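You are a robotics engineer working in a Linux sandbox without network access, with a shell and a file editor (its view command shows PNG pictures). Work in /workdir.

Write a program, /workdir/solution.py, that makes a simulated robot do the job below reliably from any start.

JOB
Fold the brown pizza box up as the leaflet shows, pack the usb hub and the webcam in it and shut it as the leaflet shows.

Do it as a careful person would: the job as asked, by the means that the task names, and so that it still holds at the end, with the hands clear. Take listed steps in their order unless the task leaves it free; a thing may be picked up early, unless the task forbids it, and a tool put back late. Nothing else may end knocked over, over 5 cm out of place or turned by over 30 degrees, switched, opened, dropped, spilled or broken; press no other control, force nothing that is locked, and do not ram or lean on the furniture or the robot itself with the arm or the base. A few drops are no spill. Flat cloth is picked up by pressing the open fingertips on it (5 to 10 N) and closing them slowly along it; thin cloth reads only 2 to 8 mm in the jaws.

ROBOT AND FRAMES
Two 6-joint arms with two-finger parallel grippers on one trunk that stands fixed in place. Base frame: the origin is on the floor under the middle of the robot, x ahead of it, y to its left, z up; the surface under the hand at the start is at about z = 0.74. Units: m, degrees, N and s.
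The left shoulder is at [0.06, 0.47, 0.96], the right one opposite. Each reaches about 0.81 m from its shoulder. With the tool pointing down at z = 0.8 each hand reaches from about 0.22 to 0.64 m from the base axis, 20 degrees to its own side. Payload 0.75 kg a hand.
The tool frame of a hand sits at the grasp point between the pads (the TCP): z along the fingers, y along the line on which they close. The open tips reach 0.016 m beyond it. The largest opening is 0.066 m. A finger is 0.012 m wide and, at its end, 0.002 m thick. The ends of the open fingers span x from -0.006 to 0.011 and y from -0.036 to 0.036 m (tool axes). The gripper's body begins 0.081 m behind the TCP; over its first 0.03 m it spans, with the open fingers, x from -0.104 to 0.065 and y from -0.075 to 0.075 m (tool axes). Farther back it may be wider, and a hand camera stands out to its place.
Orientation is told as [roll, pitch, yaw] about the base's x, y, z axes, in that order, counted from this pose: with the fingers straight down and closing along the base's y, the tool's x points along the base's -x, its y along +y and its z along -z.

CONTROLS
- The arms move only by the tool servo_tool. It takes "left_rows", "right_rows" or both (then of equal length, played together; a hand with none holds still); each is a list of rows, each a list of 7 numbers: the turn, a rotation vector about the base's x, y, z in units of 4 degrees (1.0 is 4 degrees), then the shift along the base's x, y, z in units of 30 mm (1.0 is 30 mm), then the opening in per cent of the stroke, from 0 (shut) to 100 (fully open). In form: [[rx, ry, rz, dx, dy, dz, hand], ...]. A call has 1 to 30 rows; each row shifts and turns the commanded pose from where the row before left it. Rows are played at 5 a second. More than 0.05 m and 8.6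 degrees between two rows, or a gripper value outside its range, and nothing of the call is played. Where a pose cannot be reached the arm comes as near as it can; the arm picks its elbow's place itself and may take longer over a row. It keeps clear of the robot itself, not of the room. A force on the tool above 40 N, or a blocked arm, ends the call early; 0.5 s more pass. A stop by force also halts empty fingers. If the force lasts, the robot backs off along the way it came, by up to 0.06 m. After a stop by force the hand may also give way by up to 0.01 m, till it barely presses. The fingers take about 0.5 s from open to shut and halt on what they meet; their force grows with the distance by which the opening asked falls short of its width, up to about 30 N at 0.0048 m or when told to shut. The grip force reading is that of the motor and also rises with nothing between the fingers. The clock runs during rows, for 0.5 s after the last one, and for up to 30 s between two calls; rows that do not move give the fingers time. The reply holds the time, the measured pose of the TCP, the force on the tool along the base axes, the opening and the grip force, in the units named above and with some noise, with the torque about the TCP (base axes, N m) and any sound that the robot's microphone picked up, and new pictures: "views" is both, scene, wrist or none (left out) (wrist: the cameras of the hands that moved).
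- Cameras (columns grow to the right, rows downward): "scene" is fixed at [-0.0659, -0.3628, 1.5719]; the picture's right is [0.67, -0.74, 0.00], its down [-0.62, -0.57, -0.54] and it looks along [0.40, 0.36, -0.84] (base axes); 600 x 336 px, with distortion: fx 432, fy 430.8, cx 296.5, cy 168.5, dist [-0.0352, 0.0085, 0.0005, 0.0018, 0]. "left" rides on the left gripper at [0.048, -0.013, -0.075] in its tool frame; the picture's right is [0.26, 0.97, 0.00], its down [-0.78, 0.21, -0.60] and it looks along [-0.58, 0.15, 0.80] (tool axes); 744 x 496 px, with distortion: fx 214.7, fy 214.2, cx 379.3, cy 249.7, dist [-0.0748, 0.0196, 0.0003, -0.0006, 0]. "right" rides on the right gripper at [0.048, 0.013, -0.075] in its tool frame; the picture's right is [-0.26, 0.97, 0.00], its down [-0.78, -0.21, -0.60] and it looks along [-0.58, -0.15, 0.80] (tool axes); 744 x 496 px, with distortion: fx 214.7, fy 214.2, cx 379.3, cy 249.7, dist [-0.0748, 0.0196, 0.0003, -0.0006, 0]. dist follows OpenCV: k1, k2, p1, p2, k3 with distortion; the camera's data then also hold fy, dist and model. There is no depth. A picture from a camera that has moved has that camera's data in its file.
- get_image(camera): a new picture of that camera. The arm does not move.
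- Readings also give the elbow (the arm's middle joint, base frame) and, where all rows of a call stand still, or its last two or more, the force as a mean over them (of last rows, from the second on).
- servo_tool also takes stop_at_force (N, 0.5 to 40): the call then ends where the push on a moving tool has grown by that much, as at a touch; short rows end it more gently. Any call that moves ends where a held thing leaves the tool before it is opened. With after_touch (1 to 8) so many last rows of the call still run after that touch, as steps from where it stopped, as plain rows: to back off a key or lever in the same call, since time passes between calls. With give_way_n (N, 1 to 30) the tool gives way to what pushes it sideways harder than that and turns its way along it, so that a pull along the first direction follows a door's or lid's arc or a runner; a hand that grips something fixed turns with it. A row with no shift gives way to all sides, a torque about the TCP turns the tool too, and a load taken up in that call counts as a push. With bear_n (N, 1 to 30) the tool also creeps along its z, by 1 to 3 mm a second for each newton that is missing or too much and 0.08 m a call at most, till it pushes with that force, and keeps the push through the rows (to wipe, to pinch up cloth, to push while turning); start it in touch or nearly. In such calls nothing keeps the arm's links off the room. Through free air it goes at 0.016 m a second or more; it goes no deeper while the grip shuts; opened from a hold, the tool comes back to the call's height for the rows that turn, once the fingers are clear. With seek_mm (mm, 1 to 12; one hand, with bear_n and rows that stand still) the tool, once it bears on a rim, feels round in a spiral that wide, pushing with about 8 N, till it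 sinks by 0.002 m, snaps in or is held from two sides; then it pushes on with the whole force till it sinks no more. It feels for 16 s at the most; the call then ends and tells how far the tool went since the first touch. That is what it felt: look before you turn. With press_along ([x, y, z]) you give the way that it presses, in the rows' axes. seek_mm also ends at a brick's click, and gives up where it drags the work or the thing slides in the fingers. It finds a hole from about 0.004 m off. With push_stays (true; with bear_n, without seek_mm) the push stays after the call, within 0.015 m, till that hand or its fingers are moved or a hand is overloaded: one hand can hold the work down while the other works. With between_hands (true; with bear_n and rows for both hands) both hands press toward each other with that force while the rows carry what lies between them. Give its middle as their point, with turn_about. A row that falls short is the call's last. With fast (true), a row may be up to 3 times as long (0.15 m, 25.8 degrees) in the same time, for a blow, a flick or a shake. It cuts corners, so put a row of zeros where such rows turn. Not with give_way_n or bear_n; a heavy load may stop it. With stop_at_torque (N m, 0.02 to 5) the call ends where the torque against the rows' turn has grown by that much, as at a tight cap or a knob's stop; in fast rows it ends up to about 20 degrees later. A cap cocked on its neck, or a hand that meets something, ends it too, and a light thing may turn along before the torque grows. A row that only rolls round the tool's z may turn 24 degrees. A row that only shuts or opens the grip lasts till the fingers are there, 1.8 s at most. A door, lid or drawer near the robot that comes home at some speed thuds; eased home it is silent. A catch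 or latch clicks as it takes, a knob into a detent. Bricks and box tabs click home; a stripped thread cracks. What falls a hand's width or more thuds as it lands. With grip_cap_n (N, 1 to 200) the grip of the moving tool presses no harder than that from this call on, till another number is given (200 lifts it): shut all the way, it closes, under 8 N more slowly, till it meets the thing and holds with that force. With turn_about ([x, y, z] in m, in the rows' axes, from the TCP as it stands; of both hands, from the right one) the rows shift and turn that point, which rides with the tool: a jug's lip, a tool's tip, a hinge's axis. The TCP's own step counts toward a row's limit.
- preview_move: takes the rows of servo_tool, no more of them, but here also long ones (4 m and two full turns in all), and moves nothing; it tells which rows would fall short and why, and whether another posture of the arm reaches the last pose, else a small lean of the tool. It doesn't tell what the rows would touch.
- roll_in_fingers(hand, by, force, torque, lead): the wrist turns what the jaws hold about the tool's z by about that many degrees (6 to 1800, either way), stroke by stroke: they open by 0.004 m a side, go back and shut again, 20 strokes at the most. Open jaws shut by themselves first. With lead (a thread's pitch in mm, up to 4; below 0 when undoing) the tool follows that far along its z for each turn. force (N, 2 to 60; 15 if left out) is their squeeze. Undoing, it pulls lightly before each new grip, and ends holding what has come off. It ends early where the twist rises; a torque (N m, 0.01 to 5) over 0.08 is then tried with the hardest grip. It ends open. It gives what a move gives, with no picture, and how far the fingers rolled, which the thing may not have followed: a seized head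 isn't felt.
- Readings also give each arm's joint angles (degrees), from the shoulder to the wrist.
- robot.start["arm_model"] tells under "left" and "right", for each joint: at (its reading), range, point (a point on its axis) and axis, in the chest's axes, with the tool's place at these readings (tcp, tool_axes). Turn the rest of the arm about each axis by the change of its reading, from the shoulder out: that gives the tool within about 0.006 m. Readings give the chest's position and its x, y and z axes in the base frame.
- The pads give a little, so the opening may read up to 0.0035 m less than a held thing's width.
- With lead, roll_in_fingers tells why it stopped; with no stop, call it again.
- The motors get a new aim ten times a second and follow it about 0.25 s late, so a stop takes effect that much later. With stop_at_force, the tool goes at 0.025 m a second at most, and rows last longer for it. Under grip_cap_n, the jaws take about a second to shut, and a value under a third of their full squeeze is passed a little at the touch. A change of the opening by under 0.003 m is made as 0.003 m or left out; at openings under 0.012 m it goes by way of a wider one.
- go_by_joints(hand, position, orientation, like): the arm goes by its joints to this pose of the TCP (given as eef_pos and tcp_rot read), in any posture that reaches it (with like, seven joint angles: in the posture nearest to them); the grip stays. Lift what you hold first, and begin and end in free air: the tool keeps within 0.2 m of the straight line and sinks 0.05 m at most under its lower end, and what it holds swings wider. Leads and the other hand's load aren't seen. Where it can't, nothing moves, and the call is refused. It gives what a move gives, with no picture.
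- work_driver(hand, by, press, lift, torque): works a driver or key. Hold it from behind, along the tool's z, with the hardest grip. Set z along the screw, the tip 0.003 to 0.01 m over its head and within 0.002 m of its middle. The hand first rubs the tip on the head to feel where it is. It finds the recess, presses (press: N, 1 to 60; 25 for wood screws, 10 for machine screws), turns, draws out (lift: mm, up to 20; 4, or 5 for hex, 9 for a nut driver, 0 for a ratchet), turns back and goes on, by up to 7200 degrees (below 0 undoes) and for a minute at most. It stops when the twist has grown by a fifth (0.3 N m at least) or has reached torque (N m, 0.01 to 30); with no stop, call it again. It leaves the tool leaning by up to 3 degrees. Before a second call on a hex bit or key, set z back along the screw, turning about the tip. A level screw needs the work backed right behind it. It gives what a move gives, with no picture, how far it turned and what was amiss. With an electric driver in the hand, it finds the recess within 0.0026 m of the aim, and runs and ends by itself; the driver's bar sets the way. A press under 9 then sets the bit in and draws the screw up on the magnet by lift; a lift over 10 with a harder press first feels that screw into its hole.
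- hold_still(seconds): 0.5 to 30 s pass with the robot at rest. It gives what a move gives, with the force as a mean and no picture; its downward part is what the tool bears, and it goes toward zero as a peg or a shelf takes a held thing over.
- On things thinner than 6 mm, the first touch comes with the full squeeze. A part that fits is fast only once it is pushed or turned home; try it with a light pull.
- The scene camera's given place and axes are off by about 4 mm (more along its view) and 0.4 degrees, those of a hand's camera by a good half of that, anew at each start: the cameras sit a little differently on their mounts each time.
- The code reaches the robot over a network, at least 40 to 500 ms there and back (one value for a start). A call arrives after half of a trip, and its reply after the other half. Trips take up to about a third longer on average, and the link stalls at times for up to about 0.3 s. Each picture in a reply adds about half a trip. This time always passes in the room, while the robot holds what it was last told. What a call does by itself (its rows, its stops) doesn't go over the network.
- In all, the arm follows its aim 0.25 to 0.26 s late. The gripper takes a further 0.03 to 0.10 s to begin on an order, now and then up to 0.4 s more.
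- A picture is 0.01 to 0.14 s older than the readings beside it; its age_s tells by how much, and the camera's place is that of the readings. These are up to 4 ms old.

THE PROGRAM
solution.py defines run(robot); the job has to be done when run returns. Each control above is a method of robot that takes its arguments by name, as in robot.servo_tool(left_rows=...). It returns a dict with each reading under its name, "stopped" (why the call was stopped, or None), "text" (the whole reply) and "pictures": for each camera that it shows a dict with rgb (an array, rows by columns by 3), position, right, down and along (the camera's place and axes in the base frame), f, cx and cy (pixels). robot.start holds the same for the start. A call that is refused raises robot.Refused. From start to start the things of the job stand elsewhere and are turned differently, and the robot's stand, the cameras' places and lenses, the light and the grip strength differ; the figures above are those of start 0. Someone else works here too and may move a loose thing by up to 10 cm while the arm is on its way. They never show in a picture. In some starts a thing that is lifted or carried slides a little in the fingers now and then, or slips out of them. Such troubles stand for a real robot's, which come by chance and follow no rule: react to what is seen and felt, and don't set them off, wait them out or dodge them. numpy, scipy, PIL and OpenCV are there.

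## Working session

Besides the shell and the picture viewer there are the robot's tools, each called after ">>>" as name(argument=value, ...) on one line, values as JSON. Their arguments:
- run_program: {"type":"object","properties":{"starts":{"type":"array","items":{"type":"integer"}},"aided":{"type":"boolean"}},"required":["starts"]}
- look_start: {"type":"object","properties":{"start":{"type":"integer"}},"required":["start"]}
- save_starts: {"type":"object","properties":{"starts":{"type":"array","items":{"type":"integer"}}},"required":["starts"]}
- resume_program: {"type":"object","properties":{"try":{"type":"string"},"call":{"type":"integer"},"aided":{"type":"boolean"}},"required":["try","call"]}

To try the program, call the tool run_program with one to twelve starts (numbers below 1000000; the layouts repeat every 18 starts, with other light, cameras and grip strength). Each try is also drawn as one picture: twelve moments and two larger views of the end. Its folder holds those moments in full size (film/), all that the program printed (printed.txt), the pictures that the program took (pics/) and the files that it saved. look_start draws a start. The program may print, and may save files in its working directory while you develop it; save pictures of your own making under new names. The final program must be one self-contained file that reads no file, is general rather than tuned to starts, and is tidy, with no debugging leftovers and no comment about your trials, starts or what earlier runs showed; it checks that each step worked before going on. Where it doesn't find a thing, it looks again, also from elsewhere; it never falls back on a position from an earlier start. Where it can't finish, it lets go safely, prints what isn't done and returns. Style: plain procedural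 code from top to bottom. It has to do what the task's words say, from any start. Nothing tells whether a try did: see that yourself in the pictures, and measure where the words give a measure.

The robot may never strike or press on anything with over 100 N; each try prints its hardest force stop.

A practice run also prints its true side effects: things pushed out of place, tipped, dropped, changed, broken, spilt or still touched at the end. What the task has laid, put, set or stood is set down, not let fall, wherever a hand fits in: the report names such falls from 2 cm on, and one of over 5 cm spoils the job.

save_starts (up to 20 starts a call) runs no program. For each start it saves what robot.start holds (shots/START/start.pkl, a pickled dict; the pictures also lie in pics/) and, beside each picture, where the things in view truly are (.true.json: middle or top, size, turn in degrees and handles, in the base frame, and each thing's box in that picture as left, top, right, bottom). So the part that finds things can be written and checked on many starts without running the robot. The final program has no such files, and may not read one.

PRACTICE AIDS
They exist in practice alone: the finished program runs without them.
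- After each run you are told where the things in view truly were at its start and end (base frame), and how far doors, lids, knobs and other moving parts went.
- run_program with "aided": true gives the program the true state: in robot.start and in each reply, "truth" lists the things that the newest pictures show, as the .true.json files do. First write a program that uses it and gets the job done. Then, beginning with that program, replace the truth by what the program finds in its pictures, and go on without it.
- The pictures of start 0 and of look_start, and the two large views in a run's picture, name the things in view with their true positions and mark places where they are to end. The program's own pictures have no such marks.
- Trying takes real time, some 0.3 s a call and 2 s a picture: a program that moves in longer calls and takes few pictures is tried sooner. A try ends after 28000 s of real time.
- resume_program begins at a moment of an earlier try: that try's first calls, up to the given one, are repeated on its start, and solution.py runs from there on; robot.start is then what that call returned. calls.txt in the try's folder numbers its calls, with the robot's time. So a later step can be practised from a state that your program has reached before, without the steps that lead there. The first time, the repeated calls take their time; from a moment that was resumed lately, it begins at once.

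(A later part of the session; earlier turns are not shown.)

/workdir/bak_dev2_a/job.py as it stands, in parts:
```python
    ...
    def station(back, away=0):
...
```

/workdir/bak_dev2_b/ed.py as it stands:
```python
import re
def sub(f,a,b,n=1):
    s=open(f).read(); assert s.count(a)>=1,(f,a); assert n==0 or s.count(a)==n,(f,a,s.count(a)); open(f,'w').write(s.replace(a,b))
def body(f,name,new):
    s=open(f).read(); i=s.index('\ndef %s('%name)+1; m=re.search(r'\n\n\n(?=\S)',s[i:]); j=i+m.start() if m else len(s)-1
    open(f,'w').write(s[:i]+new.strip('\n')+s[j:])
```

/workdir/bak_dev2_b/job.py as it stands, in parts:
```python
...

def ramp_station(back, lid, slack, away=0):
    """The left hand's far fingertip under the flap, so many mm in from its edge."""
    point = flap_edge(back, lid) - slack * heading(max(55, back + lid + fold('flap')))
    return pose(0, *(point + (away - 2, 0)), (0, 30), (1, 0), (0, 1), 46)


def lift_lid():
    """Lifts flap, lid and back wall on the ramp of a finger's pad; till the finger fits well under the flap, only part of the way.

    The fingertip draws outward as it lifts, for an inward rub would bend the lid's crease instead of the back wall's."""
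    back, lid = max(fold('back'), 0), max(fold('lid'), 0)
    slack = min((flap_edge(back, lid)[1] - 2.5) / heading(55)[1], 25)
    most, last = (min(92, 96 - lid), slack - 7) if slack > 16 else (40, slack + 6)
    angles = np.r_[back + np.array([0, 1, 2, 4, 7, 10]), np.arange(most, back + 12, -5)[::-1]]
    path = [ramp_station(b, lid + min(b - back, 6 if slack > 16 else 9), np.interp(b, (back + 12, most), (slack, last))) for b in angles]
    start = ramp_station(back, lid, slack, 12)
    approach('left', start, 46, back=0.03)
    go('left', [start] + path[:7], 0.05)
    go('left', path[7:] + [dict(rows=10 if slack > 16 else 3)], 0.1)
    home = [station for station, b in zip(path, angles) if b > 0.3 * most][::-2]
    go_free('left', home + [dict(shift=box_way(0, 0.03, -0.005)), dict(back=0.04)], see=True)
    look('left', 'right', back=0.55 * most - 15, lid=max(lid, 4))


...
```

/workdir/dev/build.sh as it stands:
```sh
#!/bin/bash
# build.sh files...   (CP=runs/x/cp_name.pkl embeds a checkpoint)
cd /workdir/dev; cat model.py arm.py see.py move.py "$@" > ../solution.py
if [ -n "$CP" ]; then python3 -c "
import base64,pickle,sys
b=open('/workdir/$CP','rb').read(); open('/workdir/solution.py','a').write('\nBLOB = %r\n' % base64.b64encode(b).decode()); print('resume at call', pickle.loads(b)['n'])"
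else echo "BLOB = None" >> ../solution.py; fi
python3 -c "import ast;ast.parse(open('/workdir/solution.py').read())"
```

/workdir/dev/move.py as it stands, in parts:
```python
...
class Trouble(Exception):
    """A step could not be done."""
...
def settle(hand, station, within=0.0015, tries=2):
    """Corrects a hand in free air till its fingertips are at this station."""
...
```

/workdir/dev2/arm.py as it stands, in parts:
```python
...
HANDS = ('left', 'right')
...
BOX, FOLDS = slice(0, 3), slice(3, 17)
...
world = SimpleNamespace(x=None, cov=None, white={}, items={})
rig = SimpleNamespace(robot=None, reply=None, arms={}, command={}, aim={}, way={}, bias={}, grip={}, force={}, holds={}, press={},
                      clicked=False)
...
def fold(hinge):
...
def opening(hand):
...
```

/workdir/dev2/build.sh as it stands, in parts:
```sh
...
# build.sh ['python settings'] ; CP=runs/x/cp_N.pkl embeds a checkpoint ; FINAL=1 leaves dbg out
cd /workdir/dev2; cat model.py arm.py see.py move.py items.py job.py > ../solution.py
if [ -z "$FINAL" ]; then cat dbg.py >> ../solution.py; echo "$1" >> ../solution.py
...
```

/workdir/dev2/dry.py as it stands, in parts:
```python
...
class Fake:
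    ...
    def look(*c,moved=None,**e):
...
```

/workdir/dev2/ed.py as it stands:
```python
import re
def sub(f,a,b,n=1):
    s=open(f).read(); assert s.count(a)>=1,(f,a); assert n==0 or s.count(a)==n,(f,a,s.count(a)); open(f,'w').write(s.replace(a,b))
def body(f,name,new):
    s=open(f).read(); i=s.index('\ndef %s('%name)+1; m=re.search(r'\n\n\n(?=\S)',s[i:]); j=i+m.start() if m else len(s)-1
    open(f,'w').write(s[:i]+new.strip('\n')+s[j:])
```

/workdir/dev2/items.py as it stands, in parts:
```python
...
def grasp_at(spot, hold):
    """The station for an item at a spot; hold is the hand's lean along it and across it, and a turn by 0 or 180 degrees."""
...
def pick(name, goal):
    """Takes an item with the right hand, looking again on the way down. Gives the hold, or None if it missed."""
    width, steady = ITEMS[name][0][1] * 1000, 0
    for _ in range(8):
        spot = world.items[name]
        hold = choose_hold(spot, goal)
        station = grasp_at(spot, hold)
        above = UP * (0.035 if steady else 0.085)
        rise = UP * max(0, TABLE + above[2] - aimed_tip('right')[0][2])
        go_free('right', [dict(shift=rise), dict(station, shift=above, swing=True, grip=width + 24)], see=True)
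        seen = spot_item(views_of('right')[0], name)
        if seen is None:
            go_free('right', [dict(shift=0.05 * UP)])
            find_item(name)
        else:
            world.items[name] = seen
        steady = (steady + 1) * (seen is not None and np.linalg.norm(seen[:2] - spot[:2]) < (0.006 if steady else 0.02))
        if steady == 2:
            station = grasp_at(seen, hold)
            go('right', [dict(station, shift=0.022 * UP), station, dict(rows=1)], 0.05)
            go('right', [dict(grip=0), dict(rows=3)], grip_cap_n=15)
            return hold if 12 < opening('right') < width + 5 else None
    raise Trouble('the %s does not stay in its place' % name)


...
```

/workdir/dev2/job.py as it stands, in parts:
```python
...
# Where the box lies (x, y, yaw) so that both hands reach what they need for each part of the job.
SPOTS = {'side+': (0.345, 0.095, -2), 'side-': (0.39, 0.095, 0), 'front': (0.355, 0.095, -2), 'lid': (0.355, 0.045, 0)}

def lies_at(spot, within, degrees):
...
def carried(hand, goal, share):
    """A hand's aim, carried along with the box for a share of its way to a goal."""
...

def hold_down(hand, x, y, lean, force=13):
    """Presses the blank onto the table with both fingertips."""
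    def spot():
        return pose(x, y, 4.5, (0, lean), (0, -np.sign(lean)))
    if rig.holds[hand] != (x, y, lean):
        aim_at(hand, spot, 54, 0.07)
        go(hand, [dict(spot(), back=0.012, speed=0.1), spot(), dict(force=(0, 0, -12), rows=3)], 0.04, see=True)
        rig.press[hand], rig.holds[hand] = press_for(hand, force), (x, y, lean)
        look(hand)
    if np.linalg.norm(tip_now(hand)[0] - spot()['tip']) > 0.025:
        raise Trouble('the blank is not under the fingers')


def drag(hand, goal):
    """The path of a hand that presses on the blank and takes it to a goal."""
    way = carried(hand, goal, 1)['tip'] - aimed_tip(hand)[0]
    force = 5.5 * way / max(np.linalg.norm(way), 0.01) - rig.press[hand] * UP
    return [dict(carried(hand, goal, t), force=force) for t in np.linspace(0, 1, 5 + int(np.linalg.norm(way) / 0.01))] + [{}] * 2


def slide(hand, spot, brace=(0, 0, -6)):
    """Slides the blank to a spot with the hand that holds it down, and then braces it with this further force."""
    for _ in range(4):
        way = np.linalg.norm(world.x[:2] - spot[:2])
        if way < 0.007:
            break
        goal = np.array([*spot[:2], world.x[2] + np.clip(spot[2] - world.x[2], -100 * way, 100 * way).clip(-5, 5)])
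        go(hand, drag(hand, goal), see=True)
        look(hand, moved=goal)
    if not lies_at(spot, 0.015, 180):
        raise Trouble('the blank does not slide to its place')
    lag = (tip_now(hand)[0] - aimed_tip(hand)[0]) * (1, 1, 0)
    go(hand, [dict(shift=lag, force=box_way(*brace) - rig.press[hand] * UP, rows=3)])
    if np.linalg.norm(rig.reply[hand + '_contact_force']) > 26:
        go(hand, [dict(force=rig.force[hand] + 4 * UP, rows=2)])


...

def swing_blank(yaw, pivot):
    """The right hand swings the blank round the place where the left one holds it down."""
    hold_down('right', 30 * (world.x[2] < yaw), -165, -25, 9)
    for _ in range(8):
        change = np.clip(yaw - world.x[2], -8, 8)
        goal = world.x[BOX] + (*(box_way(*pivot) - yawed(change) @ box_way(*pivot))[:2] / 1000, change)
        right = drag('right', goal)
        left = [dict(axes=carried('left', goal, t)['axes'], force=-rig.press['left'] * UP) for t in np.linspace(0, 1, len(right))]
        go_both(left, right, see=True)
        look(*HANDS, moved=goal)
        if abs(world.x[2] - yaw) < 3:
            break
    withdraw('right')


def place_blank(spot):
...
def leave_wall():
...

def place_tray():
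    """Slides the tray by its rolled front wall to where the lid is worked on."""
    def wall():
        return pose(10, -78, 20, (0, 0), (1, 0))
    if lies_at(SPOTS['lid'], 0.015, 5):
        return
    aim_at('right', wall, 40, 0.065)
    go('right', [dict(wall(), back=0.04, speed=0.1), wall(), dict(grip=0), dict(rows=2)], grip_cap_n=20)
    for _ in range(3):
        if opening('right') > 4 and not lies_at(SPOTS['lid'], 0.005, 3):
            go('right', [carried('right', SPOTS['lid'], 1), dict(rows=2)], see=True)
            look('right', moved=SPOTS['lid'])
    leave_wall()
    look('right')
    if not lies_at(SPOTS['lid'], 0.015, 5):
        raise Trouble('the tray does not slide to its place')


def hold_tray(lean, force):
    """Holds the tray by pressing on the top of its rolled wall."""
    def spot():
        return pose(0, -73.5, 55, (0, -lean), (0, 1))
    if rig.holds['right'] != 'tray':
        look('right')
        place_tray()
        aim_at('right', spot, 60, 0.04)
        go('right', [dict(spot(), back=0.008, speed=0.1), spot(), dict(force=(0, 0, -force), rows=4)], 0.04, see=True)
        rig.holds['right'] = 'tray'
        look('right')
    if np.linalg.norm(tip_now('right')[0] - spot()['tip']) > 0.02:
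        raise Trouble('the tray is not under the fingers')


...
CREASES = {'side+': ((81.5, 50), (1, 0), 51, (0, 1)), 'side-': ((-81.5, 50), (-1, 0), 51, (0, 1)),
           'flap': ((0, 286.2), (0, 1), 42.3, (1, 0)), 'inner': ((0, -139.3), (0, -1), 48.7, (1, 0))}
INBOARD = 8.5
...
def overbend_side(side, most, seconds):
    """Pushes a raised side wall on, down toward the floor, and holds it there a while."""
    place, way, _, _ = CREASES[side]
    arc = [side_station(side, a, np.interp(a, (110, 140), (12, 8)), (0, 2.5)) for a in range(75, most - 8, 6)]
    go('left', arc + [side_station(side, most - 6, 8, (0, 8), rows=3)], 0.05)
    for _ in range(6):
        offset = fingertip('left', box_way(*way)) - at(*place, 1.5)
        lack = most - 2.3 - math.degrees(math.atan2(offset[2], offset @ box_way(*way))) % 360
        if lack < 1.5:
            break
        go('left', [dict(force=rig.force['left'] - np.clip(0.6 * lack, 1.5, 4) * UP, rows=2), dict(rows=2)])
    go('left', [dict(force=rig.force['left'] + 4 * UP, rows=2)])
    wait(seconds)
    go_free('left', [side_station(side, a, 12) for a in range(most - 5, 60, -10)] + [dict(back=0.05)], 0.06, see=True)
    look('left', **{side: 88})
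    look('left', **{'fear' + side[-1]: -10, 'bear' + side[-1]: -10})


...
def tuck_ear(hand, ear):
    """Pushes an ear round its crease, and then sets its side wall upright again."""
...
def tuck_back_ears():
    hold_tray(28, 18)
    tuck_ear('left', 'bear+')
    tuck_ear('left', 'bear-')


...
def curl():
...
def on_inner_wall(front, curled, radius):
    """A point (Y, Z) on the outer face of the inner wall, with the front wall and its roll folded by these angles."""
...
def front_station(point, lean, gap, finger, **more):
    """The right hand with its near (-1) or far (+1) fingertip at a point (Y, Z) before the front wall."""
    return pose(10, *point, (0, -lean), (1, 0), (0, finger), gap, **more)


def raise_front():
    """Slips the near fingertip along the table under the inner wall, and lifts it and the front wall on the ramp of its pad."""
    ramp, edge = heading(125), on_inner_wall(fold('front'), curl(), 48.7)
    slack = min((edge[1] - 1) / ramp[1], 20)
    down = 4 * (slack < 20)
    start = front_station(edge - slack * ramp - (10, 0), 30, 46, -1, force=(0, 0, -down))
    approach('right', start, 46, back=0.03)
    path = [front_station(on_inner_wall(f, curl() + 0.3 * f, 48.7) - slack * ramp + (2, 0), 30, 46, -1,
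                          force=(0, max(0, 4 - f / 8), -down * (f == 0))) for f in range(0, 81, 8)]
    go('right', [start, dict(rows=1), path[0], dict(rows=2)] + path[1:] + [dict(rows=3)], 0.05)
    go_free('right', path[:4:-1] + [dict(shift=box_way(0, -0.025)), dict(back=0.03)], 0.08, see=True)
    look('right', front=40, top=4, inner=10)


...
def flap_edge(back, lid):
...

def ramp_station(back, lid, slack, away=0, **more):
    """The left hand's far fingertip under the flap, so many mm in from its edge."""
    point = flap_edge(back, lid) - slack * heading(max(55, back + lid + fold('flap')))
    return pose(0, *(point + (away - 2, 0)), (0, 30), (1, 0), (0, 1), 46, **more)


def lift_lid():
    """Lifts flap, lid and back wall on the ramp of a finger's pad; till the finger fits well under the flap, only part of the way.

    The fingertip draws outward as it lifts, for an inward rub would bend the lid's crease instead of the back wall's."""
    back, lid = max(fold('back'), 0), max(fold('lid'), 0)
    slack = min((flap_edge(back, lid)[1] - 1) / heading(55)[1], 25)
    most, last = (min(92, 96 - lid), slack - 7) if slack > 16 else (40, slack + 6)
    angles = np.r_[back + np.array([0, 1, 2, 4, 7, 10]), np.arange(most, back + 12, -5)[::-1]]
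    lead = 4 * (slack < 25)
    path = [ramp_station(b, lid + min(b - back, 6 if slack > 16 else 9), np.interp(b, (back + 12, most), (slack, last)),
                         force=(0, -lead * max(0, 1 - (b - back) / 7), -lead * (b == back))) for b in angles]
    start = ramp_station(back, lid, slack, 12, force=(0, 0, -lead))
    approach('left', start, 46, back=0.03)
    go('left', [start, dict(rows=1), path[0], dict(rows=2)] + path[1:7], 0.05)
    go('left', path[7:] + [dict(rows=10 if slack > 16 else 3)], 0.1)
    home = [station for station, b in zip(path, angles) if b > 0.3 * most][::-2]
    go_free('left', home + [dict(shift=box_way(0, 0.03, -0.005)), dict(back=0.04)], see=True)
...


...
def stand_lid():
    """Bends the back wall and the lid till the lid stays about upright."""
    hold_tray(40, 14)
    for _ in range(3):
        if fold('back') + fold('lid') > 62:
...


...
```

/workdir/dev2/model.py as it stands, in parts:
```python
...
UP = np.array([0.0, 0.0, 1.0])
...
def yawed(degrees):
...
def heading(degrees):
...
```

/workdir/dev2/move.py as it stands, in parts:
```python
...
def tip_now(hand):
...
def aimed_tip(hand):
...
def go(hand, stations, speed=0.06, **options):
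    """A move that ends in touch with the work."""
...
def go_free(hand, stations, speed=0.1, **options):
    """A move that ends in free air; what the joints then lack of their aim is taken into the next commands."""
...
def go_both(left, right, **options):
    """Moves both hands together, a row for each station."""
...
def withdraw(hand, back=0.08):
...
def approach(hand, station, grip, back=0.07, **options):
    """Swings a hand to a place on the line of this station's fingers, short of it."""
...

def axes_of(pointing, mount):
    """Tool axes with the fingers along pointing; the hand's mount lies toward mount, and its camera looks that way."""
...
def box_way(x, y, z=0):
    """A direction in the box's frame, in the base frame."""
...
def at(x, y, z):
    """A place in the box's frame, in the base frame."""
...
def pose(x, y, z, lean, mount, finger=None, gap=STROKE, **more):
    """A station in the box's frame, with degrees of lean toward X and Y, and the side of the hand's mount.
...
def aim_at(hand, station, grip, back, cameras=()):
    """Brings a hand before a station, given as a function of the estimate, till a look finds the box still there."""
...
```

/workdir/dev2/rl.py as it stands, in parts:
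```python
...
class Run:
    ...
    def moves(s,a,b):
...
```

```bash
cd /workdir/dev2; python3 - <<'E'
from ed import *
body('job.py','raise_front','''
def raise_front():
    """Slips the near fingertip under the inner wall, and lifts it and the front wall on the ramp of its pad."""
    ramp, edge = heading(125), on_inner_wall(fold('front'), curl(), 48.7)
    slack = min((edge[1] - 2.5) / ramp[1], 20)
    start = front_station(edge - slack * ramp - (10, 0), 30, 46, -1)
    settle('right', start, box_way(0, -0.008, 0.002))
    path = [front_station(on_inner_wall(f, curl() + 0.3 * f, 48.7) - slack * ramp + (2, 0), 30, 46, -1) for f in range(0, 81, 8)]
    go('right', [start] + path + [dict(rows=3)], 0.05)
    go_free('right', path[:4:-1] + [dict(shift=box_way(0, -0.025)), dict(back=0.03)], 0.08, see=True)
    look('right', front=40, top=4, inner=10)
''')
sub('move.py','''def axes_of(pointing''','''def settle(hand, station, offset):
    """Brings a hand near a station, and then the rest of the way in the direction in which it is to go on."""
    approach(hand, dict(station, shift=2 * offset), station['grip'], back=0.03)
    go_free(hand, [dict(station, shift=2 * offset), dict(station, shift=offset)], 0.05)


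def axes_of(pointing''')
body('job.py','ramp_station','''
def ramp_station(back, lid, slack, away=0):
    """The left hand's far fingertip under the flap, so many mm in from its edge."""
    point = flap_edge(back, lid) - slack * heading(max(55, back + lid + fold('flap')))
    return pose(0, *(point + (away - 2, 0)), (0, 30), (1, 0), (0, 1), 46)
''')
sub('job.py',"(flap_edge(back, lid)[1] - 1) /","(flap_edge(back, lid)[1] - 2.5) /")
sub('job.py',"""    lead = 4 * (slack < 25)
    path = [ramp_station(b, lid + min(b - back, 6 if slack > 16 else 9), np.interp(b, (back + 12, most), (slack, last)),
                         force=(0, -lead * max(0, 1 - (b - back) / 7), -lead * (b == back))) for b in angles]
    start = ramp_station(back, lid, slack, 12, force=(0, 0, -lead))
    approach('left', start, 46, back=0.03)
    go('left', [start, dict(rows=1), path[0], dict(rows=2)] + path[1:7], 0.05)
""","""    path = [ramp_station(b, lid + min(b - back, 6 if slack > 16 else 9), np.interp(b, (back + 12, most), (slack, last))) for b in angles]
    start = ramp_station(back, lid, slack, 12)
    settle('left', start, box_way(0, 0.006, 0.002))
    go('left', [start] + path[:7], 0.05)
""")
sub('job.py',"settle('right', start, box_way(0, -0.008, 0.002))","settle('right', start, box_way(0, -0.006, 0.002))")
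# swing
body('job.py','drag','''
def drag(hand, goal):
    """The path of a hand that presses on the blank and takes it to a goal; a pull toward the shoulder lifts the hand, so it presses harder."""
    tip = aimed_tip(hand)[0]
    way, inward = carried(hand, goal, 1)['tip'] - tip, (rig.arms[hand].points[1] - tip) * (1, 1, 0)
    lead = 5.5 * way / max(np.linalg.norm(way), 0.01)
    force = lead - (rig.press[hand] + max(0, lead @ inward) / np.linalg.norm(inward)) * UP
    return [dict(carried(hand, goal, t), force=force) for t in np.linspace(0, 1, 5 + int(np.linalg.norm(way) / 0.01))] + [{}] * 2
''')
body('job.py','swing_blank','''
def swing_blank(yaw, pivot):
    """The right hand swings the blank round the place where the left one holds it down, as long as it does not slip."""
    hold_down('right', 40, -165, -25)
    for _ in range(8):
        change = np.clip(yaw - world.x[2], -8, 8)
        goal = world.x[BOX] + (*(box_way(*pivot) - yawed(change) @ box_way(*pivot))[:2] / 1000, change)
        right = drag('right', goal)
        left = [dict(axes=carried('left', goal, t)['axes'], force=(5 - rig.press['left']) * UP) for t in np.linspace(0, 1, len(right))]
        go_both(left, right, see=True)
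        look(*HANDS, moved=goal)
        if abs(world.x[2] - yaw) < 3 or not is_over('right', 40, -165):
            break
    withdraw('right')
''')
sub('job.py','''def hold_down(hand, x, y, lean, force=13):
    """Presses the blank onto the table with both fingertips."""
    def spot():
        return pose(x, y, 4.5, (0, lean), (0, -np.sign(lean)))
    if rig.holds[hand] != (x, y, lean):
''','''def is_over(hand, x, y):
    return np.linalg.norm((tip_now(hand)[0] - at(x, y, 0))[:2]) < 0.02


def hold_down(hand, x, y, lean, force=13):
    """Presses the blank onto the table with both fingertips."""
    def spot():
        return pose(x, y, 4.5, (0, lean), (0, -np.sign(lean)))
    if rig.holds[hand] != (x, y, lean) or not is_over(hand, x, y):
''')
sub('job.py',"""    for _ in range(4):
        if lies_at(spot, 0.06, 6):""","""    for _ in range(6):
        if lies_at(spot, 0.06, 6):""")
sub('job.py',"'front': (0.355, 0.095, -2)","'front': (0.372, 0.093, -2)")
sub('job.py',"return pose(10, *point, (0, -lean), (1, 0), (0, finger), gap, **more)","return pose(-4, *point, (0, -lean), (1, 0), (0, finger), gap, **more)")
body('job.py','place_tray','''
def place_tray(spot):
    """Slides the tray to a spot by its rolled front wall."""
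    def wall():
        return pose(0, -78, 20, (0, 0), (1, 0))
    if lies_at(spot, 0.015, 5):
        return
    aim_at('right', wall, 40, 0.065)
    go('right', [dict(wall(), back=0.04, speed=0.1), wall(), dict(grip=0), dict(rows=2)], grip_cap_n=20)
    for _ in range(3):
        if opening('right') > 4 and not lies_at(spot, 0.005, 3):
            go('right', [carried('right', spot, 1), dict(rows=2)], see=True)
            look('right', moved=spot)
    leave_wall()
    look('right')
    if not lies_at(spot, 0.015, 5):
        raise Trouble('the tray does not slide to its place')
''')
body('job.py','hold_tray','''
def hold_tray(place, lean, force):
    """Holds the tray at a place by pressing on the top of its rolled wall."""
    def spot():
        return pose(0, -73.5, 55, (0, -lean), (0, 1))
    if rig.holds['right'] != (place, lean):
        if rig.holds['right']:
            withdraw('right')
        look('right')
        place_tray(SPOTS[place])
        aim_at('right', spot, 60, 0.04)
        go('right', [dict(spot(), back=0.008, speed=0.1), spot(), dict(force=(0, 0, -force), rows=4)], 0.04, see=True)
        rig.holds['right'] = place, lean
        look('right')
    if np.linalg.norm(tip_now('right')[0] - spot()['tip']) > 0.02:
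        raise Trouble('the tray is not under the fingers')
''')
sub('job.py',"""    hold_tray(28, 18)
    tuck_ear('left', 'bear+')""","""    hold_tray('front', 28, 18)
    tuck_ear('left', 'bear+')""")
sub('job.py',"hold_tray(28, 18)","hold_tray('lid', 28, 18)")
sub('job.py',"hold_tray(40, 14)","hold_tray('lid', 40, 14)",0)
E
time python3 dry.py 2 13 5 7; python3 dry.py 10
```

```text
2 calls 97 pics 42 time 233 u->(450 -200 0) w->(300 -200 0) 
   TROUBLE the right hand cannot reach [ 0.37 -0.06  0.75] @persist/fold_front/start_fold/pry/go/line
13 calls 85 pics 34 time 210 w->(300 -200 0) 
   TROUBLE the right hand cannot reach [ 0.37 -0.06  0.75] @persist/fold_front/start_fold/pry/go/line
5 calls 94 pics 39 time 230 w->(300 -200 0) u->(450 -200 0) 
   TROUBLE the right hand cannot reach [ 0.37 -0.06  0.75] @persist/fold_front/start_fold/pry/go/line
7 calls 96 pics 41 time 238 u->(450 -200 0) w->(300 -200 0) 
   TROUBLE the right hand cannot reach [ 0.37 -0.06  0.75] @persist/fold_front/start_fold/pry/go/line
10 calls 81 pics 31 time 206 w->(300 -200 0) 
   TROUBLE the right hand cannot reach [ 0.37 -0.06  0.75] @persist/fold_front/start_fold/pry/go/line
   miss -0 raise_sides/stand_up/overbend_side
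   rq4 23 tuck_front_ears/tuck_ear
   hands 10 tuck_front_ears/tuck_ear
   platf 18 raise_sides/stand_up/lift_side
   leaf 17 raise_sides/stand_up/lift_side
   zmin -2 raise_sides/stand_up/start_fold/pry
   lq4 25 raise_sides/place_blank/hold_down
   lq1 3 survey/hover/approach
real	0m22.263s
user	0m41.003s
sys	0m0.336s
```

```bash
cd /workdir/dev2; python3 - <<'E'
from ed import *
sub('job.py',"'inner': ((0, -139.3)","'inner': ((-14, -139.3)")
sub('job.py',"'front': (0.372, 0.093, -2)","'front': (0.37, 0.09, -2)")
E
time python3 dry.py 2 13 5 7; python3 dry.py 10
```

```text
2 calls 212 pics 83 time 594 u->(450 -200 0) w->(300 -200 0) u->(382 42 90) w->(328 42 90)
13 calls 200 pics 75 time 572 w->(300 -200 0) u->(382 42 90) w->(328 42 90)
5 calls 209 pics 80 time 592 w->(300 -200 0) u->(450 -200 0) u->(382 42 90) w->(328 42 90)
7 calls 211 pics 82 time 600 u->(450 -200 0) w->(300 -200 0) u->(382 42 90) w->(328 42 90)
10 calls 196 pics 72 time 568 w->(300 -200 0) u->(382 42 90) w->(328 42 90)
   miss -0 pack/bring
   rq4 22 tuck_front_ears/tuck_ear
   hands 10 tuck_front_ears/tuck_ear
   platf 18 raise_sides/stand_up/lift_side
   leaf 17 raise_sides/stand_up/lift_side
   zmin -2 raise_sides/stand_up/start_fold/pry
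   lq4 18 tuck_back_ears/tuck_ear
   lq1 -20 pack/park/hover/approach
real	0m57.157s
user	1m46.816s
sys	0m0.288s
```

```bash
cd /workdir/dev2; ./build.sh 'GUARD=0; STOP_AT_TROUBLE=False'
```

```text
(no output)
```

>>> run_program(starts=[2,11,13], aided=true)

```text
start 2: the program ran to its end; ended at 637 s after 223 calls; force stops 0; side effects: none; picture: runs/071_start2/film.png
truly, at the start (base frame, m): brown pizza box middle [0.356, 0.144, 0.741], turned 30.0 degrees; usb hub middle [0.488, -0.127, 0.748], turned 148.0 degrees; brown pizza box inside top [0.355, 0.145, 0.743], turned 30.0 degrees; webcam middle [0.315, -0.104, 0.749], turned -5.0 degrees; brown pizza box right back ear middle [0.395, 0.29, 0.741], turned to 0.0 degrees (shut 90.0, open 0.0); brown pizza box right side middle [0.449, 0.197, 0.741], turned to -0.0 degrees (shut 90.0, open 0.0); brown pizza box back wall middle [0.302, 0.237, 0.741], turned to -0.0 degrees (shut 90.0, open 0.0); brown pizza box right lid wing middle [0.334, 0.376, 0.741], turned to 0.0 degrees (shut 90.0, open 0.0); brown pizza box right front ear middle [0.502, 0.104, 0.741], turned to -0.0 degrees (shut 90.0, open 0.0); memory module middle [0.388, -0.298, 0.769], turned -90.0 degrees; brown pizza box lid middle [0.252, 0.325, 0.741], turned to -0.0 degrees (shut 90.0, open 0.0); wireless card middle [0.325, -0.32, 0.77], turned -90.0 degrees; brown pizza box left front ear middle [0.316, -0.003, 0.741], turned to -0.0 degrees (shut 90.0, open 0.0); brown pizza box front wall middle [0.409, 0.051, 0.741], turned to -0.0 degrees (shut 90.0, open 0.0); memory module middle [0.388, -0.342, 0.769], turned -90.0 degrees; brown pizza box left back ear middle [0.21, 0.183, 0.741], turned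 to 0.0 degrees (shut 90.0, open 0.0)
truly, at the end (base frame, m): brown pizza box middle [0.362, 0.048, 0.741], turned 0.0 degrees; usb hub middle [0.529, -0.135, 0.748], turned 179.0 degrees; brown pizza box inside top [0.362, 0.05, 0.743], turned 0.0 degrees; webcam middle [0.298, -0.148, 0.749], turned 0.0 degrees; brown pizza box lid flap middle [0.362, 0.309, 0.877], turned to 12.9 degrees (shut 90.0, open 0.0); hard disk middle [0.505, -0.298, 0.789], turned -90.0 degrees; brown pizza box right front ear middle [0.414, -0.031, 0.767], turned to 89.6 degrees (shut 90.0, open 0.0); brown pizza box wall top middle [0.361, -0.031, 0.793], turned to 81.7 degrees (shut 90.0, open 0.0); hard disk middle [0.505, -0.342, 0.789], turned -90.0 degrees; brown pizza box front wall middle [0.361, -0.034, 0.767], turned to 89.5 degrees (shut 90.0, open 0.0); brown pizza box inner wall middle [0.361, -0.027, 0.768], turned to 97.5 degrees (shut 90.0, open 0.0); brown pizza box right side middle [0.443, 0.048, 0.767], turned to 89.2 degrees (shut 90.0, open 0.0); memory module middle [0.388, -0.298, 0.769], turned -90.0 degrees; slotted holder middle [0.438, -0.32, 0.754], turned -90.0 degrees; brown pizza box left front ear middle [0.309, -0.03, 0.767], turned to 89.6 degrees (shut 90.0, open 0.0); brown pizza box left lid wing middle [0.265, 0.236, 0.818], turned to 0.1 degrees (shut 90.0, open 0.0)
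truly, parts that move: brown pizza box right back ear turns from 90 (shut) to 0 (open) degrees: 0 at the start, -29.1 to 161.6 on the way, 88.3 at the end; brown pizza box right side turns from 90 (shut) to 0 (open) degrees: -0 at the start, -0 to 147.1 on the way, 89.2 at the end; brown pizza box back wall turns from 90 (shut) to 0 (open) degrees: -0 at the start, -0 to 89.1 on the way, 35.9 at the end; brown pizza box right lid wing turns from 90 (shut) to 0 (open) degrees: 0 at the start, 0 to 0.1 on the way, 0.1 at the end; brown pizza box right front ear turns from 90 (shut) to 0 (open) degrees: -0 at the start, -29.1 to 155.8 on the way, 89.6 at the end; brown pizza box lid turns from 90 (shut) to 0 (open) degrees: -0 at the start, -2.2 to 14.5 on the way, -0.2 at the end; brown pizza box left front ear turns from 90 (shut) to 0 (open) degrees: -0 at the start, -29.4 to 157.1 on the way, 89.6 at the end; brown pizza box front wall turns from 90 (shut) to 0 (open) degrees: -0 at the start, -0.2 to 90.6 on the way, 89.5 at the end
0 survey #0-4 
1 make_room #4-28 
2 raise_sid #28-101 side+ 89/87 side- 88/88 pries 4
3 tuck_fron #101-114 fear+ 85/85 fear- 85/86
4 fold_fron #114-138 front 89/90 inner 98/99 pries 1
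5 tuck_back #138-150 bear+ 89/88 bear- 90/89
6 raise_lid #150-181 back 34/6 lid 3/-0 pries 1
!! #185 TROUBLE the right hand cannot reach [ 0.524 -0.137  0.766] @ persist/pack/bring/pick/go/line
!! #199 TROUBLE the right hand cannot reach [ 0.527 -0.136  0.766] @ persist/pack/bring/pick/go/line
!! #217 TROUBLE the right hand cannot reach [ 0.525 -0.137  0.766] @ persist/pack/bring/pick/go/line
Stopped, because the right hand cannot reach [ 0.525 -0.137  0.766]. Not done: pack the usb hub and the webcam; fold the wings and the flap; shut the lid.
cpu 51 of 82

start 11: the program ran to its end; ended at 785 s after 234 calls; force stops 0; side effects: none; picture: runs/071_start11/film.png
truly, at the start (base frame, m): brown pizza box middle [0.4, 0.076, 0.741], turned 19.0 degrees; usb hub middle [0.366, -0.26, 0.748], turned -6.0 degrees; brown pizza box inside top [0.4, 0.078, 0.743], turned 19.0 degrees; webcam middle [0.541, -0.183, 0.749], turned 93.0 degrees; memory module middle [0.388, -0.348, 0.769], turned -90.0 degrees; brown pizza box left side middle [0.299, 0.042, 0.741], turned to -0.0 degrees (shut 90.0, open 0.0); hard disk middle [0.505, -0.348, 0.789], turned -90.0 degrees; brown pizza box left back ear middle [0.265, 0.143, 0.741], turned to 0.0 degrees (shut 90.0, open 0.0); brown pizza box back wall middle [0.366, 0.178, 0.741], turned to -0.0 degrees (shut 90.0, open 0.0); wireless card middle [0.325, -0.37, 0.77], turned -90.0 degrees; memory module middle [0.388, -0.392, 0.769], turned -90.0 degrees; hard disk middle [0.505, -0.392, 0.789], turned -90.0 degrees; slotted holder middle [0.438, -0.37, 0.754], turned -90.0 degrees; brown pizza box left front ear middle [0.333, -0.06, 0.741], turned to -0.0 degrees (shut 90.0, open 0.0);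 brown pizza box front wall middle [0.435, -0.026, 0.741], turned to -0.0 degrees (shut 90.0, open 0.0); brown pizza box right side middle [0.502, 0.11, 0.741], turned to -0.0 degrees (shut 90.0, open 0.0)
truly, at the end (base frame, m): brown pizza box inside top [0.352, 0.049, 0.743], turned -1.0 degrees; wireless card middle [0.325, -0.37, 0.77], turned -90.0 degrees; memory module middle [0.388, -0.348, 0.769], turned -90.0 degrees; memory module middle [0.388, -0.392, 0.769], turned -90.0 degrees; hard disk middle [0.505, -0.348, 0.789], turned -90.0 degrees; slotted holder middle [0.438, -0.37, 0.754], turned -90.0 degrees; brown pizza box wall top middle [0.351, -0.031, 0.793], turned to 82.7 degrees (shut 90.0, open 0.0); hard disk middle [0.505, -0.392, 0.789], turned -90.0 degrees; brown pizza box front wall middle [0.351, -0.035, 0.767], turned to 89.5 degrees (shut 90.0, open 0.0); brown pizza box left front ear middle [0.299, -0.031, 0.767], turned to 89.6 degrees (shut 90.0, open 0.0); brown pizza box inner wall middle [0.351, -0.027, 0.768], turned to 96.5 degrees (shut 90.0, open 0.0); brown pizza box lid flap middle [0.351, -0.023, 0.765], turned to 85.2 degrees (shut 90.0, open 0.0); heat sink middle [0.317, -0.49, 0.753], turned -90.0 degrees; brown pizza box lid middle [0.352, 0.054, 0.789], turned to 94.6 degrees (shut 90.0, open 0.0); brown pizza box left side middle [0.271, 0.048, 0.767], turned to 89.8 degrees (shut 90.0, open 0.0); brown pizza box left lid wing middle [0.276, 0.053, 0.77], turned to 92.2 degrees (shut 90.0, open 0.0)
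truly, parts that move: brown pizza box left side turns from 90 (shut) to 0 (open) degrees: -0 at the start, -0 to 151.1 on the way, 89.8 at the end; brown pizza box left back ear turns from 90 (shut) to 0 (open) degrees: 0 at the start, -46.3 to 160 on the way, 89.5 at the end; brown pizza box back wall turns from 90 (shut) to 0 (open) degrees: -0 at the start, -0.3 to 90.5 on the way, 87.7 at the end; brown pizza box left front ear turns from 90 (shut) to 0 (open) degrees: -0 at the start, -46.3 to 158.2 on the way, 89.6 at the end; brown pizza box front wall turns from 90 (shut) to 0 (open) degrees: -0 at the start, -0.3 to 90.5 on the way, 89.5 at the end; brown pizza box right side turns from 90 (shut) to 0 (open) degrees: -0 at the start, -0 to 146.8 on the way, 89.7 at the end; brown pizza box inner wall turns from 90 (shut) to 0 (open) degrees: -0 at the start, -0 to 107.5 on the way, 96.5 at the end; brown pizza box wall top turns from 90 (shut) to 0 (open) degrees: -0 at the start, -0.2 to 97.3 on the way, 82.7 at the end
0 survey #0-4 
1 make_room #4-6 
2 raise_sid #6-74 side+ 88/87 side- 90/90 pries 4
3 tuck_fron #74-87 fear+ 86/86 fear- 86/87
4 fold_fron #87-109 front 88/90 inner 98/98 pries 1
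5 tuck_back #109-121 bear+ 88/88 bear- 87/88
6 raise_lid #121-152 back 36/7 lid 1/-0 pries 1
7 pack #152-171 
8 fold_wing #171-213 back 26/24 lid 30/32 wing+ 94/92 wing- 93/93 flap 62/64
9 shut_lid #213-233 back 86/88 lid 90/95 flap 90/85
The box is folded, packed and shut.
cpu 124 of 151

start 13: the program ran to its end; ended at 856 s after 252 calls; force stops 0; side effects: none; picture: runs/071_start13/film.png
truly, at the start (base frame, m): brown pizza box middle [0.385, 0.1, 0.741], turned -16.0 degrees; usb hub middle [0.546, -0.163, 0.748], turned 32.0 degrees; brown pizza box inside top [0.385, 0.102, 0.743], turned -16.0 degrees; webcam middle [0.409, -0.135, 0.749], turned -159.0 degrees; brown pizza box left side middle [0.282, 0.129, 0.741], turned to -0.0 degrees (shut 90.0, open 0.0); hard disk middle [0.455, -0.348, 0.789], turned -90.0 degrees; memory module middle [0.338, -0.348, 0.769], turned -90.0 degrees; brown pizza box left front ear middle [0.253, 0.025, 0.741], turned to -0.0 degrees (shut 90.0, open 0.0); brown pizza box front wall middle [0.356, -0.003, 0.741], turned to -0.0 degrees (shut 90.0, open 0.0); brown pizza box left back ear middle [0.31, 0.232, 0.741], turned to 0.0 degrees (shut 90.0, open 0.0); brown pizza box back wall middle [0.414, 0.203, 0.741], turned to -0.0 degrees (shut 90.0, open 0.0); brown pizza box wall top middle [0.348, -0.031, 0.741], turned to -0.0 degrees (shut 90.0, open 0.0); brown pizza box inner wall middle [0.341, -0.058, 0.741], turned to -0.0 degrees (shut 90.0, open 0.0); hard disk middle [0.455, -0.392, 0.789], turned -90.0 degrees; wireless card middle [0.275, -0.37, 0.77], turned -90.0 degrees; brown pizza box right side middle [0.488, 0.071, 0.741], turned to -0.0 degrees (shut 90.0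, open 0.0)
truly, at the end (base frame, m): brown pizza box inside top [0.354, 0.055, 0.743], turned -1.0 degrees; memory module middle [0.338, -0.348, 0.769], turned -90.0 degrees; wireless card middle [0.275, -0.37, 0.77], turned -90.0 degrees; hard disk middle [0.455, -0.348, 0.789], turned -90.0 degrees; memory module middle [0.338, -0.392, 0.769], turned -90.0 degrees; slotted holder middle [0.387, -0.37, 0.754], turned -90.0 degrees; hard disk middle [0.455, -0.392, 0.789], turned -90.0 degrees; brown pizza box wall top middle [0.352, -0.025, 0.793], turned to 81.3 degrees (shut 90.0, open 0.0); brown pizza box front wall middle [0.351, -0.029, 0.767], turned to 89.5 degrees (shut 90.0, open 0.0); brown pizza box left front ear middle [0.299, -0.024, 0.767], turned to 89.6 degrees (shut 90.0, open 0.0); brown pizza box inner wall middle [0.352, -0.021, 0.768], turned to 97.8 degrees (shut 90.0, open 0.0); brown pizza box lid flap middle [0.352, -0.017, 0.768], turned to 86.2 degrees (shut 90.0, open 0.0); brown pizza box lid middle [0.354, 0.06, 0.791], turned to 93.6 degrees (shut 90.0, open 0.0); brown pizza box left side middle [0.272, 0.055, 0.767], turned to 89.7 degrees (shut 90.0, open 0.0); brown pizza box left lid wing middle [0.277, 0.059, 0.771], turned to 90.6 degrees (shut 90.0, open 0.0); brown pizza box right side middle [0.435, 0.051, 0.767], turned to 89.7 degrees (shut 90.0, open 0.0)
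truly, parts that move: brown pizza box left side turns from 90 (shut) to 0 (open) degrees: -0 at the start, -0 to 150.3 on the way, 89.7 at the end; brown pizza box left front ear turns from 90 (shut) to 0 (open) degrees: -0 at the start, -43 to 156.8 on the way, 89.6 at the end; brown pizza box front wall turns from 90 (shut) to 0 (open) degrees: -0 at the start, -0.3 to 90.6 on the way, 89.5 at the end; brown pizza box left back ear turns from 90 (shut) to 0 (open) degrees: 0 at the start, -42.9 to 162.2 on the way, 89.5 at the end; brown pizza box back wall turns from 90 (shut) to 0 (open) degrees: -0 at the start, -0.6 to 90.5 on the way, 87.6 at the end; brown pizza box wall top turns from 90 (shut) to 0 (open) degrees: -0 at the start, -0.2 to 97.4 on the way, 81.3 at the end; brown pizza box inner wall turns from 90 (shut) to 0 (open) degrees: -0 at the start, -0 to 110.1 on the way, 97.8 at the end; brown pizza box right side turns from 90 (shut) to 0 (open) degrees: -0 at the start, -0 to 146.8 on the way, 89.7 at the end
0 survey #0-4 
1 make_room #4-17 
2 raise_sid #17-81 side+ 86/87 side- 89/90 pries 4
3 tuck_fron #81-94 fear+ 83/85 fear- 85/85
4 fold_fron #94-115 front 89/90 inner 98/99 pries 1
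5 tuck_back #115-127 bear+ 89/90 bear- 86/89
6 raise_lid #127-170 back 35/6 lid 3/-0 pries 3
7 pack #170-189 
8 fold_wing #189-231 back 27/28 lid 31/30 wing+ 94/92 wing- 92/91 flap 62/63
9 shut_lid #231-251 back 86/88 lid 93/94 flap 90/86
The box is folded, packed and shut.
cpu 134 of 164
```

```bash
cd /workdir/dev2; python3 - <<'E'
from ed import *
sub('items.py',"""            station = grasp_at(seen, hold)
""","""            station = grasp_at((*seen[:2], spot[2] + (seen[2] - spot[2] + 90) % 180 - 90), hold)
""")
E
python3 - <<'E'
import sys; sys.path.insert(0,'/workdir/dev2')
from rl import *
R=Run('071_start2'); R.moves(182,185)
E
./build.sh 'GUARD=0; STOP_AT_TROUBLE=False'
```

```text
#182 pack/park 557 l tip(-62 413 233) off(0 1 3) rot(-0.7 1.2 -0.5) F(5 -1 0)/(0 0 0) w65.9 
#183 pack/find_item 560 r tip(5 -182 239) off(2 5 -1) rot(1.5 -1.3 0.2) F(1 2 -4)/(0 0 0) w65.9 
   item usb hub right (530 -139 -2) (529 -135 748 179 0) 226_right.png
#184 pack/bring/pick 564 r tip(169 -187 87) off(-3 -3 -2) rot(-0.1 0.4 -0.0) F(-10 -7 1)/(0 0 0) w58.0 
   item usb hub right (528 -137 179) (529 -135 748 179 0) 227_right.png
#185 pack/bring/pick 565 r tip(172 -182 39) off(1 1 0) rot(0.1 -0.1 -0.1) F(-3 -3 2)/(0 0 0) w58.0 
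   item usb hub right (524 -137 -1) (529 -135 748 179 0) 228_right.png
```

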